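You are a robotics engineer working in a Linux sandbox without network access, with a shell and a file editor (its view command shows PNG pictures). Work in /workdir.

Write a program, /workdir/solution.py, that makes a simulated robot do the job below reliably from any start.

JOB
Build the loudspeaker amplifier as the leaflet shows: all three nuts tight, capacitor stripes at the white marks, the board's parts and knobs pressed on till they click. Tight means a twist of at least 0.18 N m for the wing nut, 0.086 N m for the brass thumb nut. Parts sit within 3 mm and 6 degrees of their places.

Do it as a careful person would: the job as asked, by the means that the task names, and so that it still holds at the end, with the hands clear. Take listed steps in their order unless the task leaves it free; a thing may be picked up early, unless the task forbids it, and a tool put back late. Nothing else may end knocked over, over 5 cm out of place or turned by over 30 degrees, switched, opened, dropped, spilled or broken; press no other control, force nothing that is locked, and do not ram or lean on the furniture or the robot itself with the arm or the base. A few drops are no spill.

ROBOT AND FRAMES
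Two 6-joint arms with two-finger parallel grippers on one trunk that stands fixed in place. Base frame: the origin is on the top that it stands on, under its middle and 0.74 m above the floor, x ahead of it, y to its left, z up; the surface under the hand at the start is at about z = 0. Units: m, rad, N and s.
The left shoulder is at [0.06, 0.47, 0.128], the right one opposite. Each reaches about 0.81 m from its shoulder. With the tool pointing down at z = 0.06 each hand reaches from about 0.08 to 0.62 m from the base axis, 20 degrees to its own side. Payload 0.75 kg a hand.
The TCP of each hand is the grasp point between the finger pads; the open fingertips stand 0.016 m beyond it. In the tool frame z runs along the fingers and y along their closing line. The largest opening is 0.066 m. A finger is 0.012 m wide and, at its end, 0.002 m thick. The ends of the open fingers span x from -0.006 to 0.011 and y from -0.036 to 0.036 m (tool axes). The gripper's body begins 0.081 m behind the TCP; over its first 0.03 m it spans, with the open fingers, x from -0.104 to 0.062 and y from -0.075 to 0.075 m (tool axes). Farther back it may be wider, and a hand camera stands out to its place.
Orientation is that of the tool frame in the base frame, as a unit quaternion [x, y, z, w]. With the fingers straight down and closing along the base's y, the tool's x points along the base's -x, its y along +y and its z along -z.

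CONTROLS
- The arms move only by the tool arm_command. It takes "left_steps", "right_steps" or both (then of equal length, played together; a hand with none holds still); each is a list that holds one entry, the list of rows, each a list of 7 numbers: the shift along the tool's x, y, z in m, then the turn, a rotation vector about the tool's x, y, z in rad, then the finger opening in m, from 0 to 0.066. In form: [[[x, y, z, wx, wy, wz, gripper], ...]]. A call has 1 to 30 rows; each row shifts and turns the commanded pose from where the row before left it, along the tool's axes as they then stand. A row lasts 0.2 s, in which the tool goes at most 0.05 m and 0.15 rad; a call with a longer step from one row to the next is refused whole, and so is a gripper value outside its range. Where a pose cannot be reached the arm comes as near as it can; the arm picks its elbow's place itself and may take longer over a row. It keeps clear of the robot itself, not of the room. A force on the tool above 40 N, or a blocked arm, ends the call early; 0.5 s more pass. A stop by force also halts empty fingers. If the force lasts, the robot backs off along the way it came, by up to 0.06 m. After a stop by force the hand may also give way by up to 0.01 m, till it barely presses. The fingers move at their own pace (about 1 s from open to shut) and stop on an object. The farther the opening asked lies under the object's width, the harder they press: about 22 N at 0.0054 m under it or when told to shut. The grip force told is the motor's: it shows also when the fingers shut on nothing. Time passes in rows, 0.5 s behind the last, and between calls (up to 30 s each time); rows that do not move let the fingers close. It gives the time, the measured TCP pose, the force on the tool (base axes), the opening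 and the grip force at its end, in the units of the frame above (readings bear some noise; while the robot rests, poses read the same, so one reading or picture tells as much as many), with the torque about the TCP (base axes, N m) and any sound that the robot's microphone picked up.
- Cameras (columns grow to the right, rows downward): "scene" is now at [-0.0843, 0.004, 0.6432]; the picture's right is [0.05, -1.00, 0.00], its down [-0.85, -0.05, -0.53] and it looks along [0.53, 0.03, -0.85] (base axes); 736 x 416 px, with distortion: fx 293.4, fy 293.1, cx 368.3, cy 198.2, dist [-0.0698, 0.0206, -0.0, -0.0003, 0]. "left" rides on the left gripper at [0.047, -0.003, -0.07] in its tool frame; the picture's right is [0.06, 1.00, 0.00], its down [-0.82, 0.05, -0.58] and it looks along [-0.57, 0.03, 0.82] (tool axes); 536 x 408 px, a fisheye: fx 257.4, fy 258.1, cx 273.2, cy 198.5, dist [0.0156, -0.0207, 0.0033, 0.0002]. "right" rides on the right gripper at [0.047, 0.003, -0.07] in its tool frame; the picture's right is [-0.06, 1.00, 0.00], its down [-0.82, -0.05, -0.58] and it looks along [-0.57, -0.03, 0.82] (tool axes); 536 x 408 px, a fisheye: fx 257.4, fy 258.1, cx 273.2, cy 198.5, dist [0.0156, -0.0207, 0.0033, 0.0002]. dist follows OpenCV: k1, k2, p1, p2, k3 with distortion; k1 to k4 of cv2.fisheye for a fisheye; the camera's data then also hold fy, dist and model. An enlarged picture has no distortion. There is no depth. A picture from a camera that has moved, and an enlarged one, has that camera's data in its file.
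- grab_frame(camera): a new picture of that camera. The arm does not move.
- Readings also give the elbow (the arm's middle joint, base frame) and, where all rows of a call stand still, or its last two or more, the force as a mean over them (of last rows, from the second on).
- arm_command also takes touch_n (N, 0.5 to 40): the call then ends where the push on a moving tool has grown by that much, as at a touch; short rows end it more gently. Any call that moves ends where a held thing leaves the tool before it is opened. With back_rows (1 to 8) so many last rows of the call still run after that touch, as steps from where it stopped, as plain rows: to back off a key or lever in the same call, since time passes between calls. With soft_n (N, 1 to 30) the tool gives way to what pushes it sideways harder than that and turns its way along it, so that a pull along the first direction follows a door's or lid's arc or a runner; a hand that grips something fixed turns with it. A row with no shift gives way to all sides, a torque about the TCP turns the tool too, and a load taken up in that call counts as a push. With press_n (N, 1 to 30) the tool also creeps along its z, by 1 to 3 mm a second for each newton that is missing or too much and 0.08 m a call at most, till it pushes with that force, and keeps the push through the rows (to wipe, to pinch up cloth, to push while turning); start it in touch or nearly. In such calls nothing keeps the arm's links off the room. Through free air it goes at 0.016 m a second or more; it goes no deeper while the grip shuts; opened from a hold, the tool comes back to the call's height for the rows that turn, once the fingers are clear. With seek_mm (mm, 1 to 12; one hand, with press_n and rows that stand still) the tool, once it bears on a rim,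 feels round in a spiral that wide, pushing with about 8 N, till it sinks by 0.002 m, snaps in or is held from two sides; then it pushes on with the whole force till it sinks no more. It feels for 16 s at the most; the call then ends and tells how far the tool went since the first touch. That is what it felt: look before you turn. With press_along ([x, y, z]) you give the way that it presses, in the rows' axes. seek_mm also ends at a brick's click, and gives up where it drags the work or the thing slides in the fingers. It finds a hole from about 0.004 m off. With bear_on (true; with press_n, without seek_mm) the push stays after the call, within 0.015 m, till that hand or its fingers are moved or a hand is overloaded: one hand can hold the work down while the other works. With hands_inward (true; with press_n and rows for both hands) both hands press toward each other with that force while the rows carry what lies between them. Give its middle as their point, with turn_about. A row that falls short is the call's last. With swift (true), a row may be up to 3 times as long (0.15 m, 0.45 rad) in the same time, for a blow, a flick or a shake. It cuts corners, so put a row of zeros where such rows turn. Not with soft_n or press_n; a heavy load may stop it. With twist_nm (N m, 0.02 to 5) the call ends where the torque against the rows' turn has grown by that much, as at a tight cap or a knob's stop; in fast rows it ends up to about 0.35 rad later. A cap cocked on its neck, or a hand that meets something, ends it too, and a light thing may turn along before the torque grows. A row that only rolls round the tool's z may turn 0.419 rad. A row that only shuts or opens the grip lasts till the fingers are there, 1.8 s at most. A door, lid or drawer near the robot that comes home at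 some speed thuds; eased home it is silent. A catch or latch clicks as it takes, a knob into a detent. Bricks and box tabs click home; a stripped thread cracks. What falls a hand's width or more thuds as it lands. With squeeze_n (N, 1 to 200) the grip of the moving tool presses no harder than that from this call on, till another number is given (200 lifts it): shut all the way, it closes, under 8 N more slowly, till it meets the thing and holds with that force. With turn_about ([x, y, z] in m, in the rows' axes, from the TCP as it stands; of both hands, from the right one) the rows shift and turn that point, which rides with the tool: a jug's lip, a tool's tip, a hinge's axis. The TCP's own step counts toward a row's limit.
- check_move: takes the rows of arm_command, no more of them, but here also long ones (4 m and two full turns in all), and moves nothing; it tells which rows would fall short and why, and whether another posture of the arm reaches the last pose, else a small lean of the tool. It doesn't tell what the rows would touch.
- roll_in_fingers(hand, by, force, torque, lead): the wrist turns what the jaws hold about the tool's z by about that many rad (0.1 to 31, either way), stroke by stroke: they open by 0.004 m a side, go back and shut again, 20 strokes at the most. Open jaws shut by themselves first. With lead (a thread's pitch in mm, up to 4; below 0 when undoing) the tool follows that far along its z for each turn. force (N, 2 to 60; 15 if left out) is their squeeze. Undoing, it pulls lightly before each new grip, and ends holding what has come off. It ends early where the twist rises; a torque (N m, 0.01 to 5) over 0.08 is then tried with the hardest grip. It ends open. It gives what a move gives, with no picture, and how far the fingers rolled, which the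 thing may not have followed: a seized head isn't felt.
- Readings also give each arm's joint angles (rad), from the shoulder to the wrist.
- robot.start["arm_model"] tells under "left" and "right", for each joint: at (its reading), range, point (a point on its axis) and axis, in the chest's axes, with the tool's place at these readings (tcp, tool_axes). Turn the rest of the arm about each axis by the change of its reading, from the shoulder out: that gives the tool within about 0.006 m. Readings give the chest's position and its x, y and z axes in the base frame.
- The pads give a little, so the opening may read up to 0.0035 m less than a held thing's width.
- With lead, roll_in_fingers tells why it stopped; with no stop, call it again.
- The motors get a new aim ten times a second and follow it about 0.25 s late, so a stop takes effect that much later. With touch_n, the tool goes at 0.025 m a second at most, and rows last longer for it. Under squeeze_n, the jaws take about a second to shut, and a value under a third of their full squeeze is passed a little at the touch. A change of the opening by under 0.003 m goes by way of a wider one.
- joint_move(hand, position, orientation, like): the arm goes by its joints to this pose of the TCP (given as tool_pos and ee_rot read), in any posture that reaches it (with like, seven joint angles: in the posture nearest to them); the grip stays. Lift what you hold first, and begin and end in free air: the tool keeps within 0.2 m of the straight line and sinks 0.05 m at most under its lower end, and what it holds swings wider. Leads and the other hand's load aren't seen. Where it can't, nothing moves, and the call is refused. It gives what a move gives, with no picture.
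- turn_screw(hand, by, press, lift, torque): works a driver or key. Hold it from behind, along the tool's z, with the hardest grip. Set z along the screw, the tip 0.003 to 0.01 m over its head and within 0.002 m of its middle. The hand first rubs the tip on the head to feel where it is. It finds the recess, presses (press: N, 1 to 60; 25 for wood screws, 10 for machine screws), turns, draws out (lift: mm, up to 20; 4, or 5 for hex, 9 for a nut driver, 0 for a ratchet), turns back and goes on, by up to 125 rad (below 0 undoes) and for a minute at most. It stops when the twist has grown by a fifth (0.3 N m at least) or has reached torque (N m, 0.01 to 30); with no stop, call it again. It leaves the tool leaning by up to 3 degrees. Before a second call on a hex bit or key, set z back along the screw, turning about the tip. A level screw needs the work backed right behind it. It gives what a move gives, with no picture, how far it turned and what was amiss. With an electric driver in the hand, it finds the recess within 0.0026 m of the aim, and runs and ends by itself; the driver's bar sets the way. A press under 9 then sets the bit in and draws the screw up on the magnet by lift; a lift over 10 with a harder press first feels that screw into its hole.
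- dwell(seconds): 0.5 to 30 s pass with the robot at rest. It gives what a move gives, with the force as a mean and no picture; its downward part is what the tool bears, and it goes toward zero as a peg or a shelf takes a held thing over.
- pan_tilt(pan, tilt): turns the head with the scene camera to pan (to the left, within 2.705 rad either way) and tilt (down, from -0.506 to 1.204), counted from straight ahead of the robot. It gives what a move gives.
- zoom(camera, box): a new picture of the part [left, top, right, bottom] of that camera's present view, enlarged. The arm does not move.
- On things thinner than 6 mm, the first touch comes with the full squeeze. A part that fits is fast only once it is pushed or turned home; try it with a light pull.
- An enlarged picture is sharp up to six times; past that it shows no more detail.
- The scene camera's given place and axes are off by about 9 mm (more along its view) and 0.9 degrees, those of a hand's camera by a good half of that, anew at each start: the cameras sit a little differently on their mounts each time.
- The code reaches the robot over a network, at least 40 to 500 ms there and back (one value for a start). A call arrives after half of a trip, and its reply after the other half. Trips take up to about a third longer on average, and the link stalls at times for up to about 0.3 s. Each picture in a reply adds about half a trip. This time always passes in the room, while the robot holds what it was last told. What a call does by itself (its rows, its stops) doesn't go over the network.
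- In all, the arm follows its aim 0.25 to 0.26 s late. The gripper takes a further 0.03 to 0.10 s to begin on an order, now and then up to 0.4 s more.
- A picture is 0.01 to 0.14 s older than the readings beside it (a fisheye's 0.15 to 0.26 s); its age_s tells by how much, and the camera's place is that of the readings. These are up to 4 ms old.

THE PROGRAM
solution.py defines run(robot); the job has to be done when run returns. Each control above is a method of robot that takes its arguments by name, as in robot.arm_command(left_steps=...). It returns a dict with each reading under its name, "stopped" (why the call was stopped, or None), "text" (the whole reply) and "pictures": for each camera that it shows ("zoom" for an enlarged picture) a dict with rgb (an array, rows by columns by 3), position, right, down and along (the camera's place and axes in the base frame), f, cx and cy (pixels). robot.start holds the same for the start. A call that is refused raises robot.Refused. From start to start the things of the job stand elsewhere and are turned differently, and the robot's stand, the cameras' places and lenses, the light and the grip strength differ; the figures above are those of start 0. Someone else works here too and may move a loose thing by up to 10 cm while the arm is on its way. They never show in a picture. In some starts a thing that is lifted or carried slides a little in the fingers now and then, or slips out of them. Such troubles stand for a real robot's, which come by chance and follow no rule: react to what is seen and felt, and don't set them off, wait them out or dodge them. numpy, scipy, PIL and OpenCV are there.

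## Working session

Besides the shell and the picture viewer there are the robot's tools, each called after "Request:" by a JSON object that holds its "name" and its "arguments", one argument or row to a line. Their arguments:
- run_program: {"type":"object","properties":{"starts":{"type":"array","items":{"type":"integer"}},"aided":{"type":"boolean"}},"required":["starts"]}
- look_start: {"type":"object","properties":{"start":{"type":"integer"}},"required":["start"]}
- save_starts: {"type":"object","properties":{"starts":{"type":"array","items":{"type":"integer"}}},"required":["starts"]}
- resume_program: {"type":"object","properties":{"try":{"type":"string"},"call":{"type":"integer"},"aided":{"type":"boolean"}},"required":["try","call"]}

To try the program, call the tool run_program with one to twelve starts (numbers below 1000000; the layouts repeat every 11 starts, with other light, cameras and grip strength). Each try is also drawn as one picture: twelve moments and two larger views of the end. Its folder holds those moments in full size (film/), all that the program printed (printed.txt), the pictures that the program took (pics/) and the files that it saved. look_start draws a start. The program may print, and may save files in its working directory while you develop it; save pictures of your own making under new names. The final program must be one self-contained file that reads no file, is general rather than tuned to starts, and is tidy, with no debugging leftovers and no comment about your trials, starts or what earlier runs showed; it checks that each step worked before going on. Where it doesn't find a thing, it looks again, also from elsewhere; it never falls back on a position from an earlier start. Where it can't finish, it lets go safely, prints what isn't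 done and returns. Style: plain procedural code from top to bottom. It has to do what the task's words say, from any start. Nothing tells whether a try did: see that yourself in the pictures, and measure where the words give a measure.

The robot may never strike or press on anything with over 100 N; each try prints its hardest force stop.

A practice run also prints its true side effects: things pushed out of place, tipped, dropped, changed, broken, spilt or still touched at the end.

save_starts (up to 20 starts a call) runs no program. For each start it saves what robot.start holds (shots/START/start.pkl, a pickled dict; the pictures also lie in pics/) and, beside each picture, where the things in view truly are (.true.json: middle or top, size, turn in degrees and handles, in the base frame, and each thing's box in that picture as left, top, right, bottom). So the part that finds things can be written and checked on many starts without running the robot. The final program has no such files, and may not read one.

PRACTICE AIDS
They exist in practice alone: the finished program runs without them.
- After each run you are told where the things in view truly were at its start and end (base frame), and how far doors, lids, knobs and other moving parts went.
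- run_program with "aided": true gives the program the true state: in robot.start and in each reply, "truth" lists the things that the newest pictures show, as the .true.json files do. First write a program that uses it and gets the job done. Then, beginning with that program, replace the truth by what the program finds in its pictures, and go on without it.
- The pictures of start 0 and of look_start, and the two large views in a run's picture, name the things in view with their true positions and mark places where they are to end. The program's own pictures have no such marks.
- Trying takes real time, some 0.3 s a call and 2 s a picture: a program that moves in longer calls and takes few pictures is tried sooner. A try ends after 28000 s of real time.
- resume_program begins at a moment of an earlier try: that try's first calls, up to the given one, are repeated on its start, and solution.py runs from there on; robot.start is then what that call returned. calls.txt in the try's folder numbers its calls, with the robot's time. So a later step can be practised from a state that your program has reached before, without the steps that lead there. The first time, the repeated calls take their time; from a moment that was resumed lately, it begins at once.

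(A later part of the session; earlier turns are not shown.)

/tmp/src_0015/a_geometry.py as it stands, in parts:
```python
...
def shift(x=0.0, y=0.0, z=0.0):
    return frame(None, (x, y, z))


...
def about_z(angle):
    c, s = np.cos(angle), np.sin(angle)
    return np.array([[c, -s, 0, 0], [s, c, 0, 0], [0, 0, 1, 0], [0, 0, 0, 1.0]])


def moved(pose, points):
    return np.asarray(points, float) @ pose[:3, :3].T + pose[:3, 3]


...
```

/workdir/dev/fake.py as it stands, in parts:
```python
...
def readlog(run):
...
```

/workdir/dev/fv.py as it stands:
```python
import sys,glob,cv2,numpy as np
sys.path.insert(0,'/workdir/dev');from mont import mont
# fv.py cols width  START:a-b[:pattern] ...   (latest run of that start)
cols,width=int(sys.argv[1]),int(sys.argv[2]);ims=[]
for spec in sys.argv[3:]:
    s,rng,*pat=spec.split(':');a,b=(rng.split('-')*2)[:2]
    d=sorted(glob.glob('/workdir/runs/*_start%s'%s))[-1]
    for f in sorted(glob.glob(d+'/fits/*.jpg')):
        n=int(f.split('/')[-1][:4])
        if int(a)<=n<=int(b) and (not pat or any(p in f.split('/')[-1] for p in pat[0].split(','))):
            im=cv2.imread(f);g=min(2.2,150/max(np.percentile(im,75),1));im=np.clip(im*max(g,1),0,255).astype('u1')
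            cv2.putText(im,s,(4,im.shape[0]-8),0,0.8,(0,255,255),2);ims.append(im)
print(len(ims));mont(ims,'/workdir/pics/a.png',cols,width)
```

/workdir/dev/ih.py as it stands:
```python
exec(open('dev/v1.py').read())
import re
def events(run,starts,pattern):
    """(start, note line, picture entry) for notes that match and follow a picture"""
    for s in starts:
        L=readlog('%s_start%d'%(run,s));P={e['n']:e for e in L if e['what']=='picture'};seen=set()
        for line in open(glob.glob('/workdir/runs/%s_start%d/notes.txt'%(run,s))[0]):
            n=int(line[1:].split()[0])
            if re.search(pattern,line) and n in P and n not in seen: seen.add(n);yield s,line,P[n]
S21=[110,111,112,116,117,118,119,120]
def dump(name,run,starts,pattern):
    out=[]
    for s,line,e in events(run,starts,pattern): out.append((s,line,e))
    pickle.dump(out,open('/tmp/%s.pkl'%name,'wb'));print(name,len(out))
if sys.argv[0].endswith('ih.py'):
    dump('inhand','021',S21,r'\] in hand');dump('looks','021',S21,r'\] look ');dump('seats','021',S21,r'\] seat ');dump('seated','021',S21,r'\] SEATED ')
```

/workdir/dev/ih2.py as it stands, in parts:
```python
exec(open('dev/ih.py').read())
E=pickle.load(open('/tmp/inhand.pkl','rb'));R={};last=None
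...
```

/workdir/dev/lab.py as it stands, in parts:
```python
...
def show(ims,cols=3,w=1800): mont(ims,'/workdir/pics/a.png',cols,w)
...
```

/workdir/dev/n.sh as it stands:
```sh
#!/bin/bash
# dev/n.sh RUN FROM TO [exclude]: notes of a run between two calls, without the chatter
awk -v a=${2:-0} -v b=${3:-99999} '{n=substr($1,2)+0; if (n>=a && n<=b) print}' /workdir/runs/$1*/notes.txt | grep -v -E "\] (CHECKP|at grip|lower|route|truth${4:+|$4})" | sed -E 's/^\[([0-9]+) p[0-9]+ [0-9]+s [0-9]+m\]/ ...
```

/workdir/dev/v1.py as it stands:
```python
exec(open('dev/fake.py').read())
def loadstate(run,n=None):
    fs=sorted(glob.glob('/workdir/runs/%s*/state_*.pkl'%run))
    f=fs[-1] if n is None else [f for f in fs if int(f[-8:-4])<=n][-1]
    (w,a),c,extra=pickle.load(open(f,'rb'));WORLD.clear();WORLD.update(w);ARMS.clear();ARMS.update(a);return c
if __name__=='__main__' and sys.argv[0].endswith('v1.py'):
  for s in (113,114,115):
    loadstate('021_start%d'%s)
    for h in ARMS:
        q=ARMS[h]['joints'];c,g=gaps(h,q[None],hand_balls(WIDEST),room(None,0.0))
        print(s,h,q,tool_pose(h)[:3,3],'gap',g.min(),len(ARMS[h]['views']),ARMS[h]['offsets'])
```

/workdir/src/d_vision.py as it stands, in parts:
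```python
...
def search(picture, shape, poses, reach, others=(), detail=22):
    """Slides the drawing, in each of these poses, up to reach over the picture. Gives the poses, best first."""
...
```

View /workdir/pics/a.png

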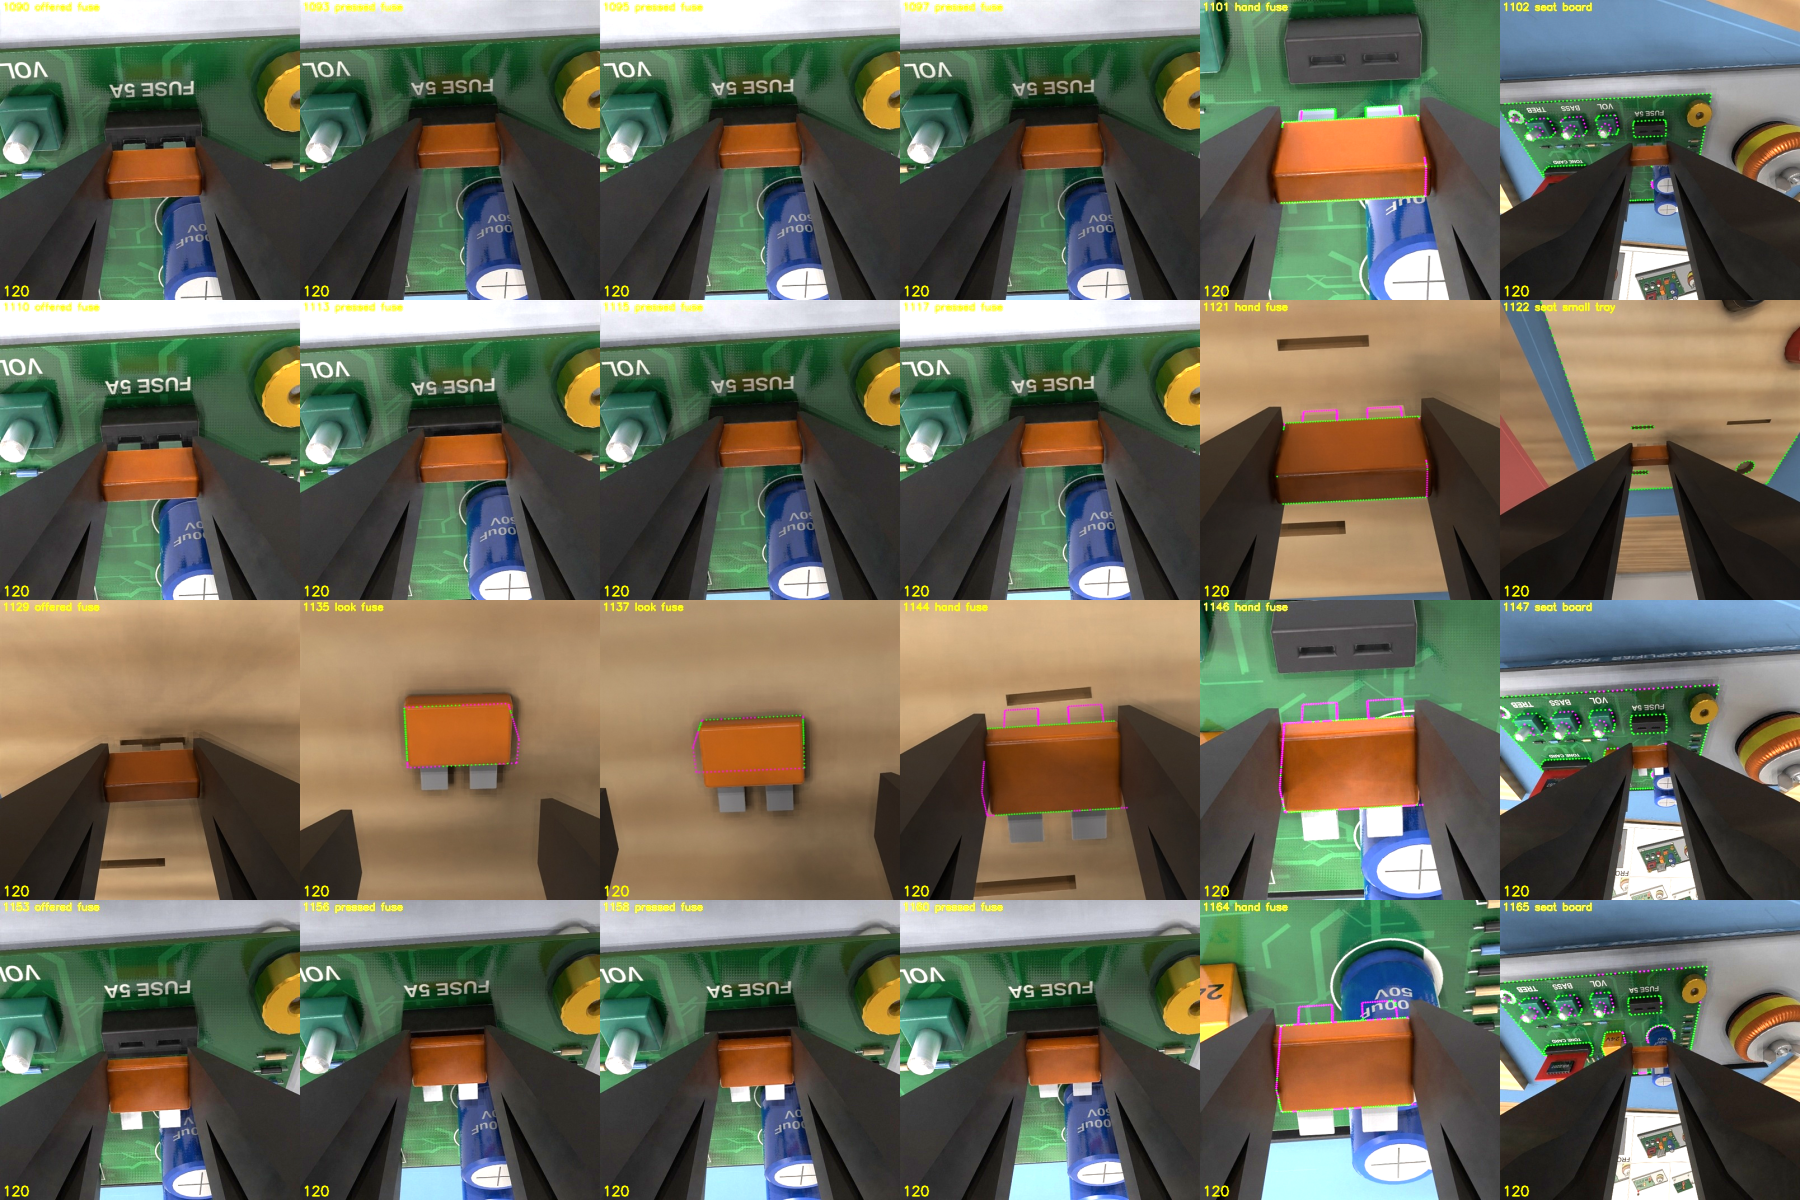

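```bash
cd /workdir; cat > dev/fu.py <<'E'
exec(open('dev/v1.py').read())
for s in map(int,sys.argv[1:]):
    L=readlog('021_start%d'%s);notes=open(glob.glob('runs/021_start%d/notes.txt'%s)[0]).read().split('\n')
    ev={}
    for l in notes:
        if l and ('offered fuse' in l or 'pressed fuse' in l or 'done fuse' in l): ev[int(l[1:].split()[0])]=l.split('] truth ')[1][:12]
    k=0
    for e in L:
        if e['what']=='call' and e['n'] in ev:
            t={x['name']:x for x in e['reply'].get('truth') or []}
            f=[x for n,x in t.items() if 'fuse' in n];b=[x for n,x in t.items() if 'board' in n]
            if not f or not b: print(s,e['n'],ev[e['n']],'no',list(t)[:3]);continue
            f,b=f[0],b[0]
            T=shift(*b['centre'])@about_z(np.radians(b['yaw']))
            print(s,e['n'],ev[e['n']],(moved(inv(T),f['centre'])*1000).round(1),f['foot_top_z'],'yaw',f['yaw']-b['yaw'],'tilt',f['tilt']);k+=1
            if k>13: break
E
python3 dev/fu.py 117 110 119 120 111 118
```

```text
117 935 offered fuse [238.  95.  -5.] [0.017, 0.035] yaw 0.0 tilt 1
117 959 offered fuse [-32. -34.  13.] [0.035, 0.053] yaw 0.0 tilt 2
117 962 pressed fuse [-33. -34.   8.] [0.03, 0.048] yaw 0.0 tilt 2
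117 967 done fuse [( [-33. -34.   4.] [0.026, 0.044] yaw 0.0 tilt 1
110 1311 offered fuse no ['amplifier chassis', 'rubber pad', 'ring transformer']
110 1314 pressed fuse no ['amplifier chassis', 'rubber pad', 'ring transformer']
110 1319 done fuse [] no ['amplifier chassis', 'rubber pad', 'ring transformer']
119 1124 offered fuse no ['amplifier chassis', 'rubber pad', 'ring transformer']
119 1154 offered fuse no ['amplifier chassis', 'rubber pad', 'ring transformer']
119 1157 pressed fuse no ['amplifier chassis', 'rubber pad', 'ring transformer']
119 1162 done fuse [] no ['amplifier chassis', 'rubber pad', 'ring transformer']
120 1066 offered fuse [249.5  -7.8  -6. ] [0.015, 0.034] yaw -15.0 tilt 1
120 1090 offered fuse [-32.6 -36.8  14. ] [0.036, 0.054] yaw 1.0 tilt 2
120 1093 pressed fuse [-33.6 -36.5   3. ] [0.025, 0.043] yaw 0.0 tilt 2
120 1095 pressed fuse [-33.6 -36.5   3. ] [0.025, 0.043] yaw 0.0 tilt 2
120 1097 pressed fuse [-33.6 -36.5   3. ] [0.025, 0.043] yaw 0.0 tilt 2
120 1110 offered fuse [-31.9 -38.   16. ] [0.038, 0.056] yaw 0.0 tilt 1
120 1113 pressed fuse [-34.6 -36.3   8. ] [0.03, 0.048] yaw 0.0 tilt 2
120 1115 pressed fuse no ['amplifier chassis', 'rubber pad', 'ring transformer']
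120 1117 pressed fuse no ['amplifier chassis', 'rubber pad', 'ring transformer']
120 1129 offered fuse [249.4 -12.   -2. ] [0.02, 0.038] yaw -15.0 tilt 1
120 1153 offered fuse no ['amplifier chassis', 'rubber pad', 'ring transformer']
120 1156 pressed fuse no ['amplifier chassis', 'rubber pad', 'ring transformer']
120 1158 pressed fuse no ['amplifier chassis', 'rubber pad', 'ring transformer']
120 1160 pressed fuse no ['amplifier chassis', 'rubber pad', 'ring transformer']
120 1171 offered fuse no ['amplifier chassis', 'rubber pad', 'ring transformer']
120 1174 pressed fuse no ['amplifier chassis', 'rubber pad', 'ring transformer']
120 1176 pressed fuse no ['amplifier chassis', 'rubber pad', 'ring transformer']
120 1178 pressed fuse no ['amplifier chassis', 'rubber pad', 'ring transformer']
120 1188 offered fuse [251.   -6.2  -1. ] [0.026, 0.034] yaw -16.0 tilt 100
120 1211 offered fuse no ['amplifier chassis', 'rubber pad', 'ring transformer']
120 1214 pressed fuse no ['amplifier chassis', 'rubber pad', 'ring transformer']
120 1216 pressed fuse no ['amplifier chassis', 'rubber pad', 'ring transformer']
120 1218 pressed fuse no ['amplifier chassis', 'rubber pad', 'ring transformer']
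120 1230 offered fuse no ['amplifier chassis', 'rubber pad', 'ring transformer']
120 1233 pressed fuse no ['amplifier chassis', 'rubber pad', 'ring transformer']
120 1235 pressed fuse no ['amplifier chassis', 'rubber pad', 'ring transformer']
120 1237 pressed fuse no ['amplifier chassis', 'rubber pad', 'ring transformer']
120 1247 offered fuse [250.5  -4.   -3. ] [0.023, 0.034] yaw -16.0 tilt 110
120 1270 offered fuse [-33.  -30.5  12. ] [0.039, 0.047] yaw -1.0 tilt 100
120 1273 pressed fuse [-33.7 -29.3   3. ] [0.031, 0.038] yaw -1.0 tilt 98
120 1275 pressed fuse [-34.7 -29.    3. ] [0.031, 0.038] yaw -1.0 tilt 96
120 1277 pressed fuse [-35.7 -28.8   3. ] [0.031, 0.036] yaw -1.0 tilt 91
111 863 offered fuse no ['amplifier chassis', 'rubber pad', 'ring transformer']
111 915 offered fuse no ['amplifier chassis', 'rubber pad', 'ring transformer']
111 945 offered fuse no ['amplifier chassis', 'rubber pad', 'ring transformer']
111 949 pressed fuse no ['amplifier chassis', 'rubber pad', 'ring transformer']
111 951 pressed fuse no ['amplifier chassis', 'rubber pad', 'ring transformer']
111 953 pressed fuse no ['amplifier chassis', 'rubber pad', 'ring transformer']
111 966 offered fuse no ['amplifier chassis', 'rubber pad', 'ring transformer']
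111 969 pressed fuse no ['amplifier chassis', 'rubber pad', 'ring transformer']
111 971 pressed fuse no ['amplifier chassis', 'rubber pad', 'ring transformer']
111 973 pressed fuse no ['amplifier chassis', 'rubber pad', 'ring transformer']
111 983 offered fuse no ['amplifier chassis', 'rubber pad', 'ring transformer']
111 1007 offered fuse no ['amplifier chassis', 'rubber pad', 'ring transformer']
111 1010 pressed fuse no ['amplifier chassis', 'rubber pad', 'ring transformer']
111 1012 pressed fuse no ['amplifier chassis', 'rubber pad', 'ring transformer']
111 1014 pressed fuse no ['amplifier chassis', 'rubber pad', 'ring transformer']
111 1016 pressed fuse no ['amplifier chassis', 'rubber pad', 'ring transformer']
111 1028 offered fuse no ['amplifier chassis', 'rubber pad', 'ring transformer']
111 1031 pressed fuse no ['amplifier chassis', 'rubber pad', 'ring transformer']
111 1033 pressed fuse no ['amplifier chassis', 'rubber pad', 'ring transformer']
111 1035 pressed fuse no ['amplifier chassis', 'rubber pad', 'ring transformer']
111 1037 pressed fuse no ['amplifier chassis', 'rubber pad', 'ring transformer']
111 1048 offered fuse no ['amplifier chassis', 'rubber pad', 'ring transformer']
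111 1075 offered fuse no ['amplifier chassis', 'rubber pad', 'ring transformer']
111 1127 offered fuse no ['amplifier chassis', 'rubber pad', 'ring transformer']
111 1130 pressed fuse no ['amplifier chassis', 'rubber pad', 'ring transformer']
111 1132 pressed fuse no ['amplifier chassis', 'rubber pad', 'ring transformer']
111 1134 pressed fuse no ['amplifier chassis', 'rubber pad', 'ring transformer']
111 1144 offered fuse no ['amplifier chassis', 'rubber pad', 'ring transformer']
111 1147 pressed fuse no ['amplifier chassis', 'rubber pad', 'ring transformer']
111 1149 pressed fuse no ['amplifier chassis', 'rubber pad', 'ring transformer']
111 1151 pressed fuse no ['amplifier chassis', 'rubber pad', 'ring transformer']
111 1164 offered fuse no ['amplifier chassis', 'rubber pad', 'ring transformer']
111 1224 offered fuse no ['amplifier chassis', 'rubber pad', 'ring transformer']
111 1277 offered fuse no ['amplifier chassis', 'rubber pad', 'ring transformer']
111 1304 offered fuse no ['amplifier chassis', 'rubber pad', 'ring transformer']
111 1307 pressed fuse no ['amplifier chassis', 'rubber pad', 'ring transformer']
111 1309 pressed fuse no ['amplifier chassis', 'rubber pad', 'ring transformer']
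111 1311 pressed fuse no ['amplifier chassis', 'rubber pad', 'ring transformer']
111 1322 offered fuse no ['amplifier chassis', 'rubber pad', 'ring transformer']
111 1325 pressed fuse no ['amplifier chassis', 'rubber pad', 'ring transformer']
111 1327 pressed fuse no ['amplifier chassis', 'rubber pad', 'ring transformer']
111 1329 pressed fuse no ['amplifier chassis', 'rubber pad', 'ring transformer']
111 1339 offered fuse no ['amplifier chassis', 'rubber pad', 'ring transformer']
111 1365 offered fuse no ['amplifier chassis', 'rubber pad', 'ring transformer']
111 1368 pressed fuse no ['amplifier chassis', 'rubber pad', 'ring transformer']
111 1370 pressed fuse no ['amplifier chassis', 'rubber pad', 'ring transformer']
111 1372 pressed fuse no ['amplifier chassis', 'rubber pad', 'ring transformer']
111 1382 offered fuse no ['amplifier chassis', 'rubber pad', 'ring transformer']
111 1385 pressed fuse no ['amplifier chassis', 'rubber pad', 'ring transformer']
111 1387 pressed fuse no ['amplifier chassis', 'rubber pad', 'ring transformer']
111 1389 pressed fuse no ['amplifier chassis', 'rubber pad', 'ring transformer']
111 1399 offered fuse no ['amplifier chassis', 'rubber pad', 'ring transformer']
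111 1423 offered fuse no ['amplifier chassis', 'rubber pad', 'ring transformer']
111 1426 pressed fuse no ['amplifier chassis', 'rubber pad', 'ring transformer']
111 1428 pressed fuse no ['amplifier chassis', 'rubber pad', 'ring transformer']
111 1430 pressed fuse no ['amplifier chassis', 'rubber pad', 'ring transformer']
111 1441 offered fuse no ['amplifier chassis', 'rubber pad', 'ring transformer']
111 1444 pressed fuse no ['amplifier chassis', 'rubber pad', 'ring transformer']
111 1446 pressed fuse no ['amplifier chassis', 'rubber pad', 'ring transformer']
111 1448 pressed fuse no ['amplifier chassis', 'rubber pad', 'ring transformer']
111 1459 offered fuse no ['amplifier chassis', 'rubber pad', 'ring transformer']
118 899 offered fuse no ['amplifier chassis', 'rubber pad', 'ring transformer']
118 928 offered fuse no ['amplifier chassis', 'rubber pad', 'ring transformer']
118 931 pressed fuse no ['amplifier chassis', 'rubber pad', 'ring transformer']
118 933 pressed fuse no ['amplifier chassis', 'rubber pad', 'ring transformer']
118 935 pressed fuse no ['amplifier chassis', 'rubber pad', 'ring transformer']
118 947 offered fuse no ['amplifier chassis', 'rubber pad', 'ring transformer']
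118 950 pressed fuse no ['amplifier chassis', 'rubber pad', 'ring transformer']
118 952 pressed fuse no ['amplifier chassis', 'rubber pad', 'ring transformer']
118 954 pressed fuse no ['amplifier chassis', 'rubber pad', 'ring transformer']
118 965 offered fuse no ['amplifier chassis', 'rubber pad', 'ring transformer']
118 992 offered fuse no ['amplifier chassis', 'rubber pad', 'ring transformer']
118 996 pressed fuse no ['amplifier chassis', 'rubber pad', 'ring transformer']
118 998 pressed fuse no ['amplifier chassis', 'rubber pad', 'ring transformer']
118 1000 pressed fuse no ['amplifier chassis', 'rubber pad', 'ring transformer']
118 1010 offered fuse no ['amplifier chassis', 'rubber pad', 'ring transformer']
118 1013 pressed fuse no ['amplifier chassis', 'rubber pad', 'ring transformer']
118 1015 pressed fuse no ['amplifier chassis', 'rubber pad', 'ring transformer']
118 1017 pressed fuse no ['amplifier chassis', 'rubber pad', 'ring transformer']
118 1030 offered fuse no ['amplifier chassis', 'rubber pad', 'ring transformer']
118 1056 offered fuse no ['amplifier chassis', 'rubber pad', 'ring transformer']
118 1059 pressed fuse no ['amplifier chassis', 'rubber pad', 'ring transformer']
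118 1061 pressed fuse no ['amplifier chassis', 'rubber pad', 'ring transformer']
118 1063 pressed fuse no ['amplifier chassis', 'rubber pad', 'ring transformer']
118 1074 offered fuse no ['amplifier chassis', 'rubber pad', 'ring transformer']
118 1077 pressed fuse no ['amplifier chassis', 'rubber pad', 'ring transformer']
118 1079 pressed fuse no ['amplifier chassis', 'rubber pad', 'ring transformer']
118 1081 pressed fuse no ['amplifier chassis', 'rubber pad', 'ring transformer']
118 1093 offered fuse no ['amplifier chassis', 'rubber pad', 'ring transformer']
118 1151 offered fuse no ['amplifier chassis', 'rubber pad', 'ring transformer']
118 1167 offered fuse no ['amplifier chassis', 'rubber pad', 'ring transformer']
118 1183 offered fuse no ['amplifier chassis', 'rubber pad', 'ring transformer']
118 1200 offered fuse no ['amplifier chassis', 'rubber pad', 'ring transformer']
118 1273 offered fuse no ['amplifier chassis', 'rubber pad', 'ring transformer']
118 1297 offered fuse no ['amplifier chassis', 'rubber pad', 'ring transformer']
118 1300 pressed fuse no ['amplifier chassis', 'rubber pad', 'ring transformer']
118 1302 pressed fuse no ['amplifier chassis', 'rubber pad', 'ring transformer']
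118 1304 pressed fuse no ['amplifier chassis', 'rubber pad', 'ring transformer']
118 1314 offered fuse no ['amplifier chassis', 'rubber pad', 'ring transformer']
118 1317 pressed fuse no ['amplifier chassis', 'rubber pad', 'ring transformer']
118 1319 pressed fuse no ['amplifier chassis', 'rubber pad', 'ring transformer']
118 1321 pressed fuse no ['amplifier chassis', 'rubber pad', 'ring transformer']
118 1331 offered fuse no ['amplifier chassis', 'rubber pad', 'ring transformer']
118 1354 offered fuse no ['amplifier chassis', 'rubber pad', 'ring transformer']
118 1357 pressed fuse no ['amplifier chassis', 'rubber pad', 'ring transformer']
118 1359 pressed fuse no ['amplifier chassis', 'rubber pad', 'ring transformer']
118 1361 pressed fuse no ['amplifier chassis', 'rubber pad', 'ring transformer']
118 1374 offered fuse no ['amplifier chassis', 'rubber pad', 'ring transformer']
118 1377 pressed fuse no ['amplifier chassis', 'rubber pad', 'ring transformer']
118 1379 pressed fuse no ['amplifier chassis', 'rubber pad', 'ring transformer']
118 1381 pressed fuse no ['amplifier chassis', 'rubber pad', 'ring transformer']
118 1391 offered fuse no ['amplifier chassis', 'rubber pad', 'ring transformer']
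118 1452 offered fuse no ['amplifier chassis', 'rubber pad', 'ring transformer']
```

```bash
cd /workdir; cat > dev/sp.py <<'E'
exec(open('dev/ih.py').read())
E=[x for x in pickle.load(open('/tmp/seated.pkl','rb')) if 'SEATED spacer' in x[1]]
ims=[];cnt={}
for s,line,e in E:
    cnt[s]=cnt.get(s,0)+1
    if cnt[s]>4: continue
    im=cv2.imread(e['file']);g=min(2.2,150/max(np.percentile(im,75),1));im=np.clip(im*max(g,1),0,255).astype('u1')[90:446,90:446].copy()
    cv2.putText(im,'%d:%d'%(s,e['n']),(4,20),0,0.7,(0,255,255),2);ims.append(im)
show(ims,8,1800)
E
python3 dev/sp.py
```

```text
(no output)
```

View /workdir/pics/a.png

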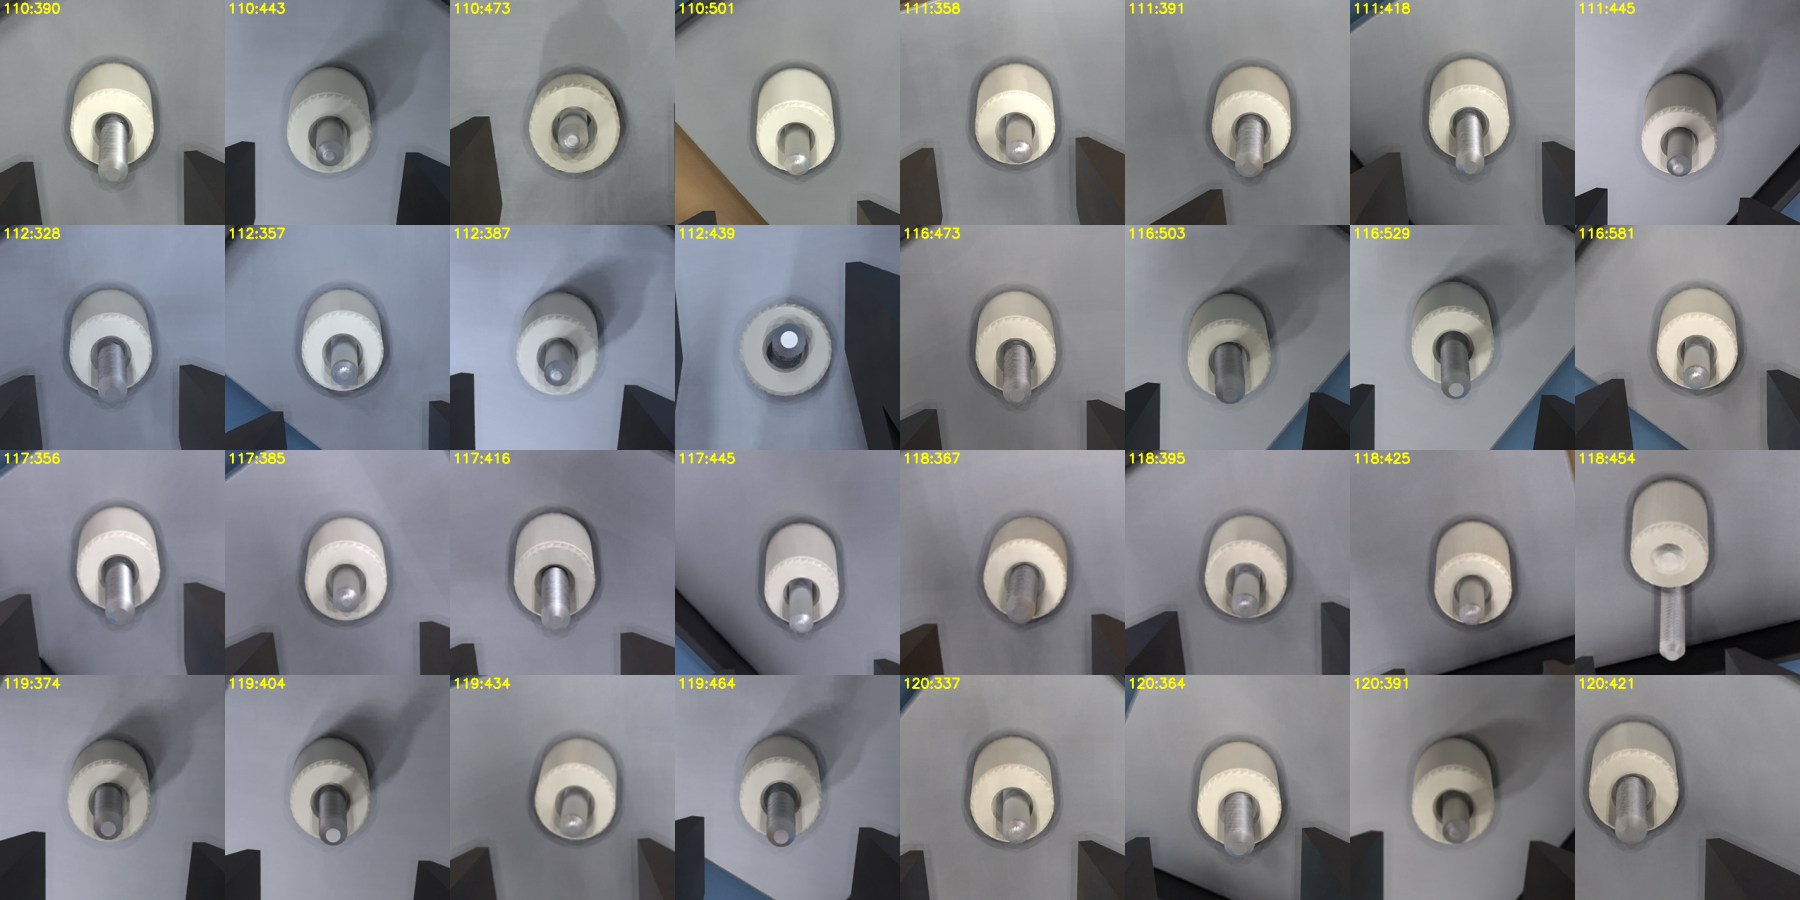

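```bash
cd /workdir; W=170 dev/n.sh 021_start118 426 480 | head -40; for s in 110 111 112 116 117 118 119 120; do grep -h "\] sought" runs/021_start$s/notes.txt | sed -E 's/^\[([0-9]+) .*sought/\1/; s/  +/ /g' | head -9 | tr '\n' ' '; echo; done
```

```text
427 look spacer 0.544 1 [-0.19 -0.44 0.54 28.24 34.41 110.57]
433 shut 10.6 12 [-0.93 0.14 -0.85 10.44 3.62 4.73]
435 in hand spacer 0.398 162 [0.44 0.08 -0. 1.03 -1.37 -2.57] False
435 in hand spacer 0.416 163 [0.44 0.07 -0.11 2. -13.04 -10.18] False
437 in hand spacer 0.454 165 [0.59 0.07 -0.01 0.98 -1.64 -2.48] False
437 in hand spacer 0.47 166 [0.62 0.04 -0.18 2.61 -11.43 -13.95] False
438 seat chassis 0.788 0.788 511 [-4.23 -4.13 2.29 -6.47 -7.63 -9.95]
443 offered [-0.35 -0.54 25.79 -1.06 0.05 0.33]
445 sink 22.7 17.5
445 sunk [0.64 -0. 22.68]
447 sought [-5.45 -3.37 -1.44]
449 sink -1.34 -2
453 seat chassis 0.777 0.777 428 [0.19 -0.31 2.63 -2.02 -3.9 2.26]
454 look spacer 0.453 1 [1.22 -6.49 -0.62 76.54 -21.57 -48.63]
454 SEATED spacer 0.453 [3.05 -1.6 -7.56] 0.0196 True [('white spacer', [0.293, 0.117, 0.014], [0.008, 0.02], -138.0, 0), ('white spacer', [0.294, 0.033, 0.014], [0.008, 
454 MOVE board left 0.108 seat [0.23 0.07 0.02] lean 10 w 0.0217 None
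457 seat chassis 0.802 0.828 510 [3.66 1.67 -0.15 3.07 -0.11 3.51]
459 look board 0.386 0.889 [-0.01 -0.52 0.71 -2.62 2.47 -0.61]
464 shut 21.2 21.7 [1.17 0.26 -0.44 7.52 -12.77 1.2 ]
466 in hand board 0.475 599 [-0.53 -0.08 -0.35 1. 2.51 3.56] False
466 in hand board 0.475 599 [-0.5 -0.09 -0.63 1.1 -0.45 3.69] False
468 in hand board 0.368 599 [-0.56 -0.06 -0.28 -0.92 2.05 3.25] False
468 in hand board 0.353 599 [-0.55 -0.12 -0.67 0.66 -0.48 3.17] False
472 offered [0.26 -0.58 13.5 2.44 -3.84 -2.27]
474 sink 5.11 5.5
474 sunk [-0.58 0.53 5.11]
475 sink 0.437 -2
479 seat chassis 0.727 0.772 376 [-0.05 -0.11 -0.01 1.13 0.64 1.23]
480 look board 0.391 0.86 [0.21 -0.77 1.08 1.42 1.86 -0.32]
480 SEATED board 0.391 [0.16 -0.78 1.29] -0.0182 True [('green amplif', [0.229, 0.08, 0.031], [0.02, 0.042], 179.0, 0)]
480 MOVE thumb nut right 0.000492 seat [0.17 0.02 0.02] lean 0 w 0.016 None
128 [-0.09 0.19 0.73] 466 [ 0.79 -0.18 6.42] 599 [-0.56 -6.99 5.16] 654 [ 1.96 -0.45 3.84] 
383 [-0.01 0.26 -0.68] 628 [0.28 0.84 3.09] 866 [-2.42 5.04 -3.49] 918 [-0.18 1.02 2. ] 1227 [ 6.87 -5.86 2.46] 
182 [-1.17 0.9 2.26] 350 [ 2.13 -0.22 -1.75] 
154 [0.03 0.88 1.28] 183 [0.42 0.59 6.2 ] 466 [-0.46 -2.13 1.46] 632 [2.19 0.33 9.69] 898 [-0.12 0.13 13.53] 1378 [-0.19 0.23 13.35] 1618 [-0.22 0.2 16.44] 1887 [-0.55 0.01 12.93] 1917 [-0.53 -0.3 13.13] 
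200 [ 0.42 -0.74 7. ] 378 [-1.05 -0.75 0.2 ] 409 [ 0.17 -1.29 1.11] 
128 [ 1.51 0.4 -0.44] 418 [-3.1 -0.02 0.23] 447 [-5.45 -3.37 -1.44] 623 [1.33 1.19 2.83] 1154 [-4.88 0.19 5.45] 1170 [-3.02 -1.88 4.74] 1186 [-5.74 0.4 4.38] 1203 [-0.29 -2.66 4.07] 
227 [ 4.99 -1.09 1.3 ] 746 [1.76 0.12 0.45] 775 [0.77 1.13 3.41] 1127 [-5.19 -1.57 -0.42] 
130 [-1.08 0.28 -0.42] 208 [-0. 0.98 3.15] 683 [-2.55 -2.42 0.36] 714 [-1.62 1.19 3.54] 
```

```bash
cd /workdir; W=150 dev/n.sh 021_start110 604 790 "lower|regrip|tighten|turn|sink|fixture|view" | grep -v "find \|in hand" | head -40; python3 dev/fv.py 6 1800 110:604-790:look,hunt 118:1100-1110:look 118:1225-1232:look 118:1400-1410:look
```

```text
605 seat board 0.674 0.745 473 [0.24 0.02 0.65 1.4 4.32 0.63]
606 look thumb nut 0.0308 1 [-1.46 8.69 0.15 0.59 -0.34 -105.62]
606 SEATED thumb nut 0.0308 [0.83 2.18 -18.9 ] -0.000218 False [('brass thumb ', [0.362, -0.034, 0.03], [0.019, 0.042], -175.0, 90), ('brass thumb ', 
606 TROUBLE thumb nut the thumb nut has not stayed on its seat
630 found thumb nut 1 []
630 MOVE thumb nut right 0.000287 seat [0.36 -0.04 0.02] lean 0 w 0.016 None
632 look thumb nut 0.589 1 [-0.11 0.49 -0.05 -5.2 -1.4 -104.05]
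638 shut 14.9 16 [-0.01 -0.17 0.47 2. -0.66 6.27]
643 seat board 0.706 0.826 546 [0.73 -0.7 0.64 0.81 -2.25 -0.41]
650 offered [-0.13 -0.05 11.04 -0.4 2.81 -5.53]
652 sunk [-0.01 -0.74 9.04]
654 sought [1.96 -0.45 3.84]
660 seat board 0.704 0.766 454 [-0.43 0.89 0.65 2.01 4.24 -1.97]
661 look thumb nut 0.344 1 [-0.31 -2.09 0.36 -13.89 23.27 147.07]
661 SEATED thumb nut 0.344 [-0.91 -0.76 4.03] 0.00665 False [('brass thumb ', [0.371, -0.03, 0.03], [0.02, 0.041], -178.0, 90), ('brass thumb ', [0.35
661 stroke room 33
740 seat board 0.643 0.709 476 [-0.13 -0.59 0.46 2.03 -3.7 -3.39]
741 look thumb nut 0.435 1 [-0.83 -0.63 0.02 -8.85 6.92 3.3 ]
741 SEATED thumb nut 0.435 [-0.59 -0.79 0.7 ] -0.00155 True [('brass thumb ', [0.354, -0.01, 0.03], [0.02, 0.041], -50.0, 90), ('brass thumb ', [0.357
743 MOVE thumb nut right 9.41 rest [0.3 -0.21 0.02] lean 90 w 0.016 None
746 look thumb nut 0.000494 1 [5.94 3.58 0.04 -0.3 0.46 -101.91]
746 TROUBLE thumb nut the thumb nut is not where it was
770 found thumb nut 1 []
777 MOVE thumb nut left 11.6 rest [0.4 0.24 0. ] lean 50 w 0.016 None
780 look thumb nut 0.0417 0.893 [8.48 -2.64 -0.03 2.62 -2.58 -85.55]
780 TROUBLE thumb nut the thumb nut is not where it was
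11
```

View /workdir/pics/a.png

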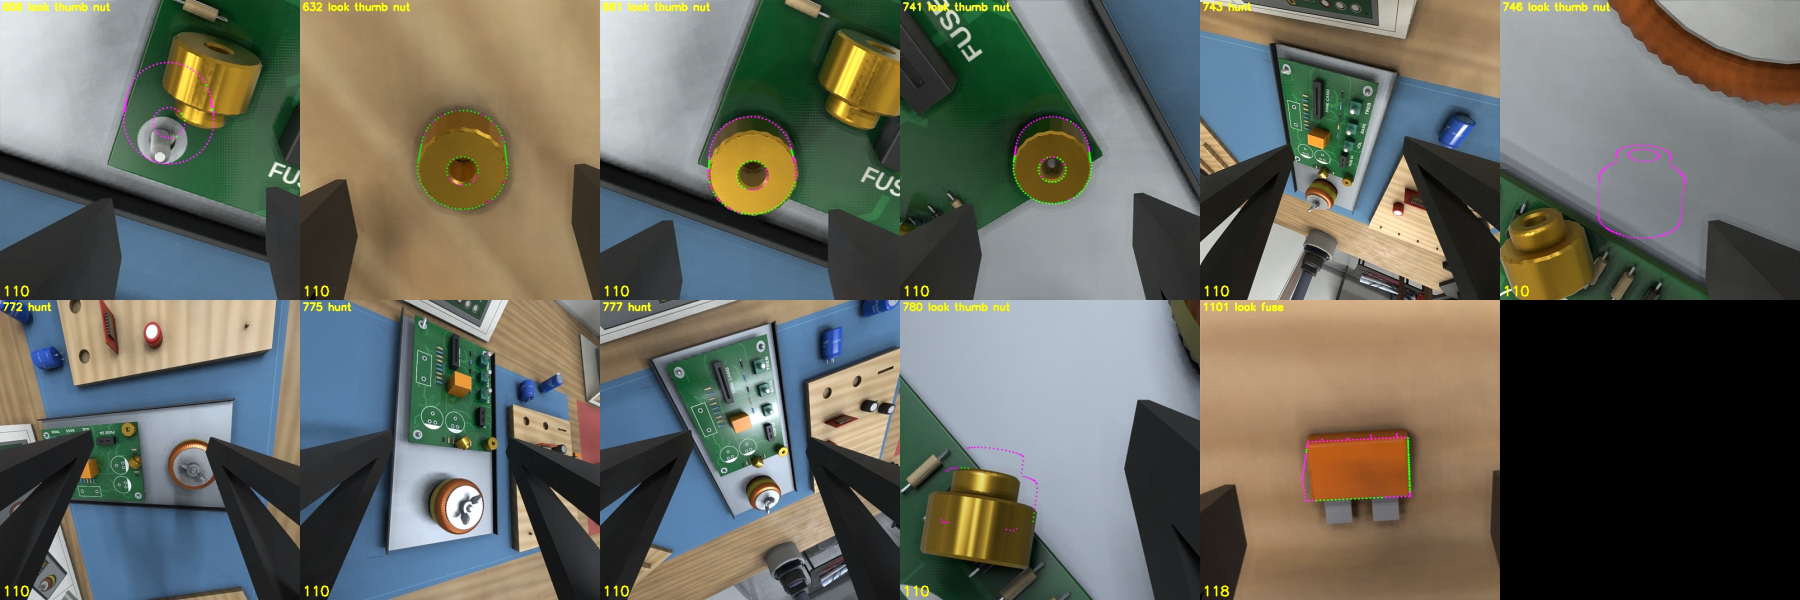

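```bash
cd /workdir; W=170 dev/n.sh 021_start117 724 790 "lower|sink|fixture|view|in hand" | grep -E "MOVE|look|REPLAN" | head -24; grep -h REPLAN runs/021_start1*/notes.txt | wc -l; python3 dev/fv.py 6 1800 117:750-787:look
```

```text
724 look capacitor 0.552 1 [-0.32 -0.63 -0.24 88.32 -47.23 -0.35]
724 MOVE capacitor right 1.02 seat [0.32 0.04 0.02] lean 35 w 0.022 None
727 look capacitor 0.451 1 [-0.31 -0.05 0.15 -45.99 23.97 3.5 ]
756 MOVE capacitor left 1.03 seat [0.29 0.04 0.02] lean 35 w 0.022 None
760 look capacitor 0.195 1 [2.26 30.33 1.02 547.73 -12.27 -3085.64]
760 REPLAN [2.26 30.33 1.02 547.73 -12.27 -3085.64]
760 MOVE capacitor right 1.41 seat [0.29 0.04 0.02] lean 45 w 0.022 None
763 look capacitor 0.41 1 [-1.59 -30.58 -0.95 -571.87 -9.55 3088.98]
763 REPLAN [-1.59 -30.58 -0.95 -571.87 -9.55 3088.98]
763 MOVE capacitor left 1.02 seat [0.29 0.04 0.02] lean 35 w 0.022 None
766 look capacitor 0.233 1 [1.71 30.24 0.38 498.23 -52.06 3098.91]
766 REPLAN [1.71 30.24 0.38 498.23 -52.06 3098.91]
766 MOVE capacitor right 1.67 seat [0.29 0.04 0.02] lean 45 w 0.022 None
769 look capacitor 0.41 1 [-1.64 -29.92 -0.44 -496.28 49.83 -3101.02]
769 REPLAN [-1.64 -29.92 -0.44 -496.28 49.83 -3101.02]
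769 MOVE capacitor left 1.02 seat [0.29 0.04 0.02] lean 35 w 0.022 None
772 look capacitor 0.208 1 [1.94 29.57 0.5 -339. 5.09 3121.29]
772 REPLAN [1.94 29.57 0.5 -339. 5.09 3121.29]
772 MOVE capacitor right 1.4 seat [0.29 0.04 0.02] lean 45 w 0.022 None
775 look capacitor 0.426 1 [-1.94 -29.4 -0.48 347.91 -6.31 -3119.43]
775 REPLAN [-1.94 -29.4 -0.48 347.91 -6.31 -3119.43]
775 MOVE capacitor left 1.02 seat [0.29 0.04 0.02] lean 35 w 0.022 None
778 look capacitor 0.184 1 [1.44 29.5 0.82 -64.93 -19.51 3140.6 ]
778 REPLAN [1.44 29.5 0.82 -64.93 -19.51 3140.6 ]
16
10
```

View /workdir/pics/a.png

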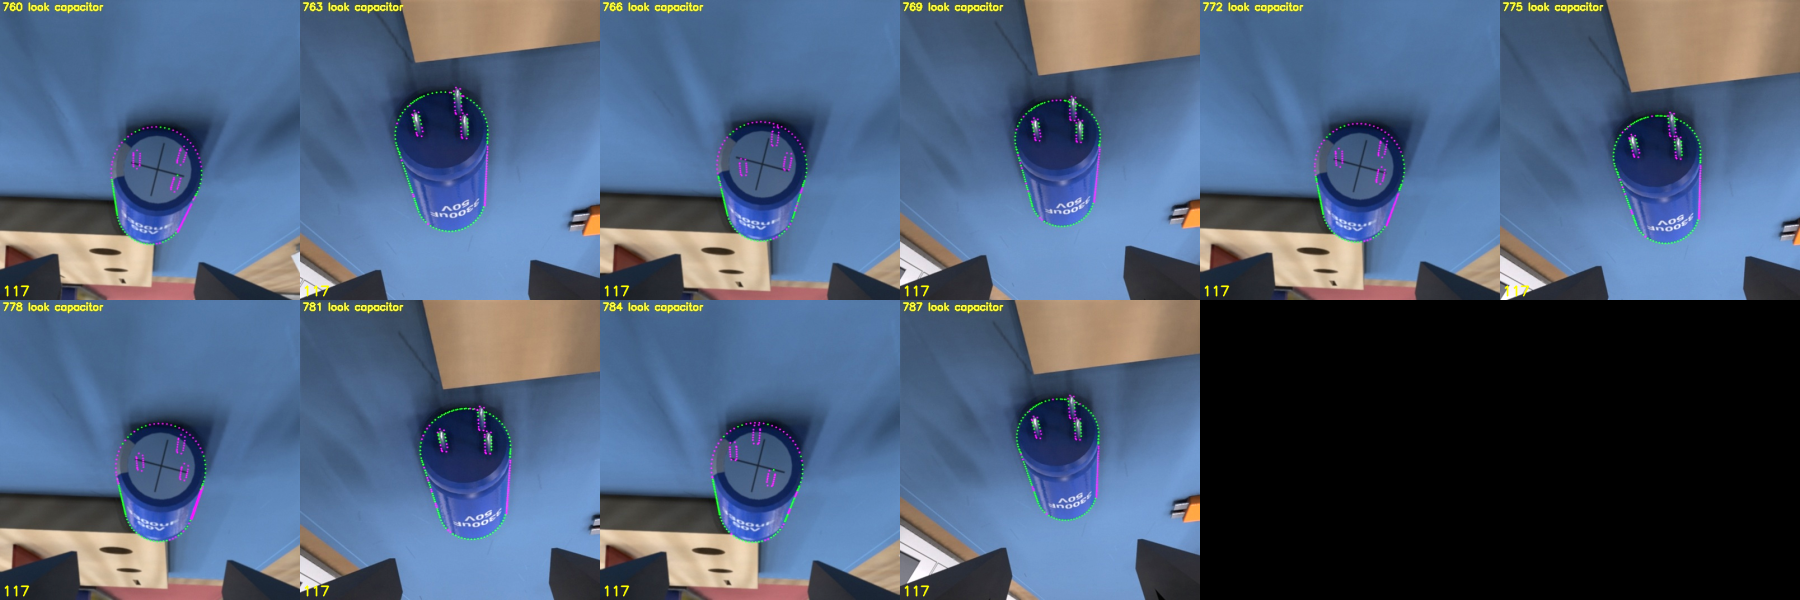

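```bash
cd /workdir; cat > dev/lk.py <<'E'
exec(open('dev/ih.py').read())
E=pickle.load(open('/tmp/looks.pkl','rb'));SE={(s,e['n']) for s,l,e in pickle.load(open('/tmp/seated.pkl','rb'))}
R={}
for s,line,e in E:
    m=re.search(r'\] look ([a-z ]+) ([0-9.e-]+) ',line);R.setdefault((m[1],(s,e['n']) in SE),[]).append((float(m[2]),s,e['n']))
for k,r in sorted(R.items(),key=lambda x:(x[0][1],x[0][0])):
    r.sort();print(k,len(r),'median %.2f'%r[len(r)//2][0],' '.join('%.2f@%d:%d'%x for x in r[:7]))
E
python3 dev/lk.py
```

```text
('black knob', False) 8 median 0.56 0.48@117:1021 0.48@112:1223 0.51@119:1189 0.52@119:1214 0.56@117:995 0.60@110:1347 0.61@110:1373
('board', False) 7 median 0.43 0.36@117:450 0.38@110:554 0.39@118:459 0.43@111:449 0.44@119:729 0.46@120:666 0.46@112:444
('capacitor', False) 44 median 0.50 0.18@117:778 0.20@117:760 0.20@117:685 0.20@117:784 0.20@110:1122 0.21@117:772 0.21@117:790
('card', False) 7 median 0.56 0.42@112:1074 0.46@118:835 0.55@117:868 0.56@119:1059 0.64@111:797 0.66@110:1266 0.71@120:1025
('disc', False) 8 median 0.74 0.66@120:139 0.69@117:134 0.72@112:137 0.73@118:137 0.74@119:162 0.75@116:132 0.75@110:137
('fuse', False) 83 median 0.51 0.06@111:1082 0.07@111:1233 0.11@111:871 0.23@118:971 0.23@117:941 0.24@111:843 0.25@120:1072
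('pad', False) 8 median 0.79 0.55@110:77 0.56@120:77 0.66@118:77 0.73@117:75 0.79@119:77 0.80@111:77 0.81@112:77
('red knob', False) 4 median 0.56 0.51@110:1321 0.53@119:1165 0.56@117:969 0.59@112:1175
('sink', False) 13 median 0.66 0.37@111:772 0.47@120:977 0.49@110:1218 0.51@117:820 0.52@120:997 0.64@118:811 0.66@112:1050
('spacer', False) 94 median 0.52 0.00@110:393 0.00@116:2081 0.02@116:2040 0.02@116:1951 0.15@119:466 0.23@116:531 0.30@119:376
('thumb nut', False) 24 median 0.54 0.00@111:476 0.00@110:746 0.04@110:780 0.23@110:944 0.30@112:633 0.35@112:636 0.39@118:602
('transformer', False) 9 median 0.64 0.00@119:107 0.37@117:103 0.47@110:107 0.56@120:108 0.64@111:105 0.65@118:107 0.70@116:104
('wing nut', False) 18 median 0.41 0.31@119:206 0.35@117:161 0.35@118:184 0.38@120:185 0.38@117:179 0.38@117:182 0.38@119:188
('board', True) 7 median 0.44 0.39@118:480 0.39@119:753 0.43@117:471 0.44@120:690 0.45@112:469 0.47@111:473 0.51@110:578
('disc', True) 8 median 0.77 0.71@120:164 0.72@119:185 0.74@110:160 0.76@117:158 0.77@111:156 0.78@116:161 0.78@112:161
('pad', True) 8 median 0.84 0.37@120:105 0.77@111:103 0.81@117:101 0.83@119:105 0.84@112:104 0.86@116:102 0.87@110:105
('spacer', True) 84 median 0.34 0.05@116:1925 0.16@116:847 0.17@116:720 0.18@116:1895 0.20@116:1566 0.21@116:1626 0.23@116:821
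('thumb nut', True) 26 median 0.34 0.00@112:661 0.03@110:606 0.23@118:506 0.25@111:635 0.28@119:782 0.28@118:630 0.29@120:842
('transformer', True) 8 median 0.50 0.38@112:135 0.44@117:132 0.48@119:160 0.50@111:131 0.50@110:135 0.50@118:135 0.53@116:130
('wing nut', True) 16 median 0.46 0.29@117:328 0.30@119:346 0.34@110:364 0.37@111:328 0.39@112:302 0.40@118:339 0.41@116:446
```

```bash
cd /workdir; cat > dev/lk2.py <<'E'
exec(open('dev/ih.py').read())
E=pickle.load(open('/tmp/looks.pkl','rb'));kind=sys.argv[1];lo,hi=float(sys.argv[2]),float(sys.argv[3]);ims=[]
for s,line,e in E:
    m=re.search(r'\] look ([a-z ]+) ([0-9.e-]+) ',line)
    if m[1]==kind and lo<=float(m[2])<hi and not (s==117 and 762<e['n']<789):
        f=glob.glob('runs/021_start%d/fits/%04d_look*'%(s,e['n']))[0];im=cv2.imread(f);g=min(2.2,150/max(np.percentile(im,75),1));im=np.clip(im*max(g,1),0,255).astype('u1')[50:486,50:486].copy()
        cv2.putText(im,'%d:%d %s'%(s,e['n'],m[2]),(4,24),0,0.9,(0,255,255),2);ims.append(im)
print(len(ims));show(ims[:40],8,1800)
E
python3 dev/lk2.py capacitor 0 1
```

```text
35
```

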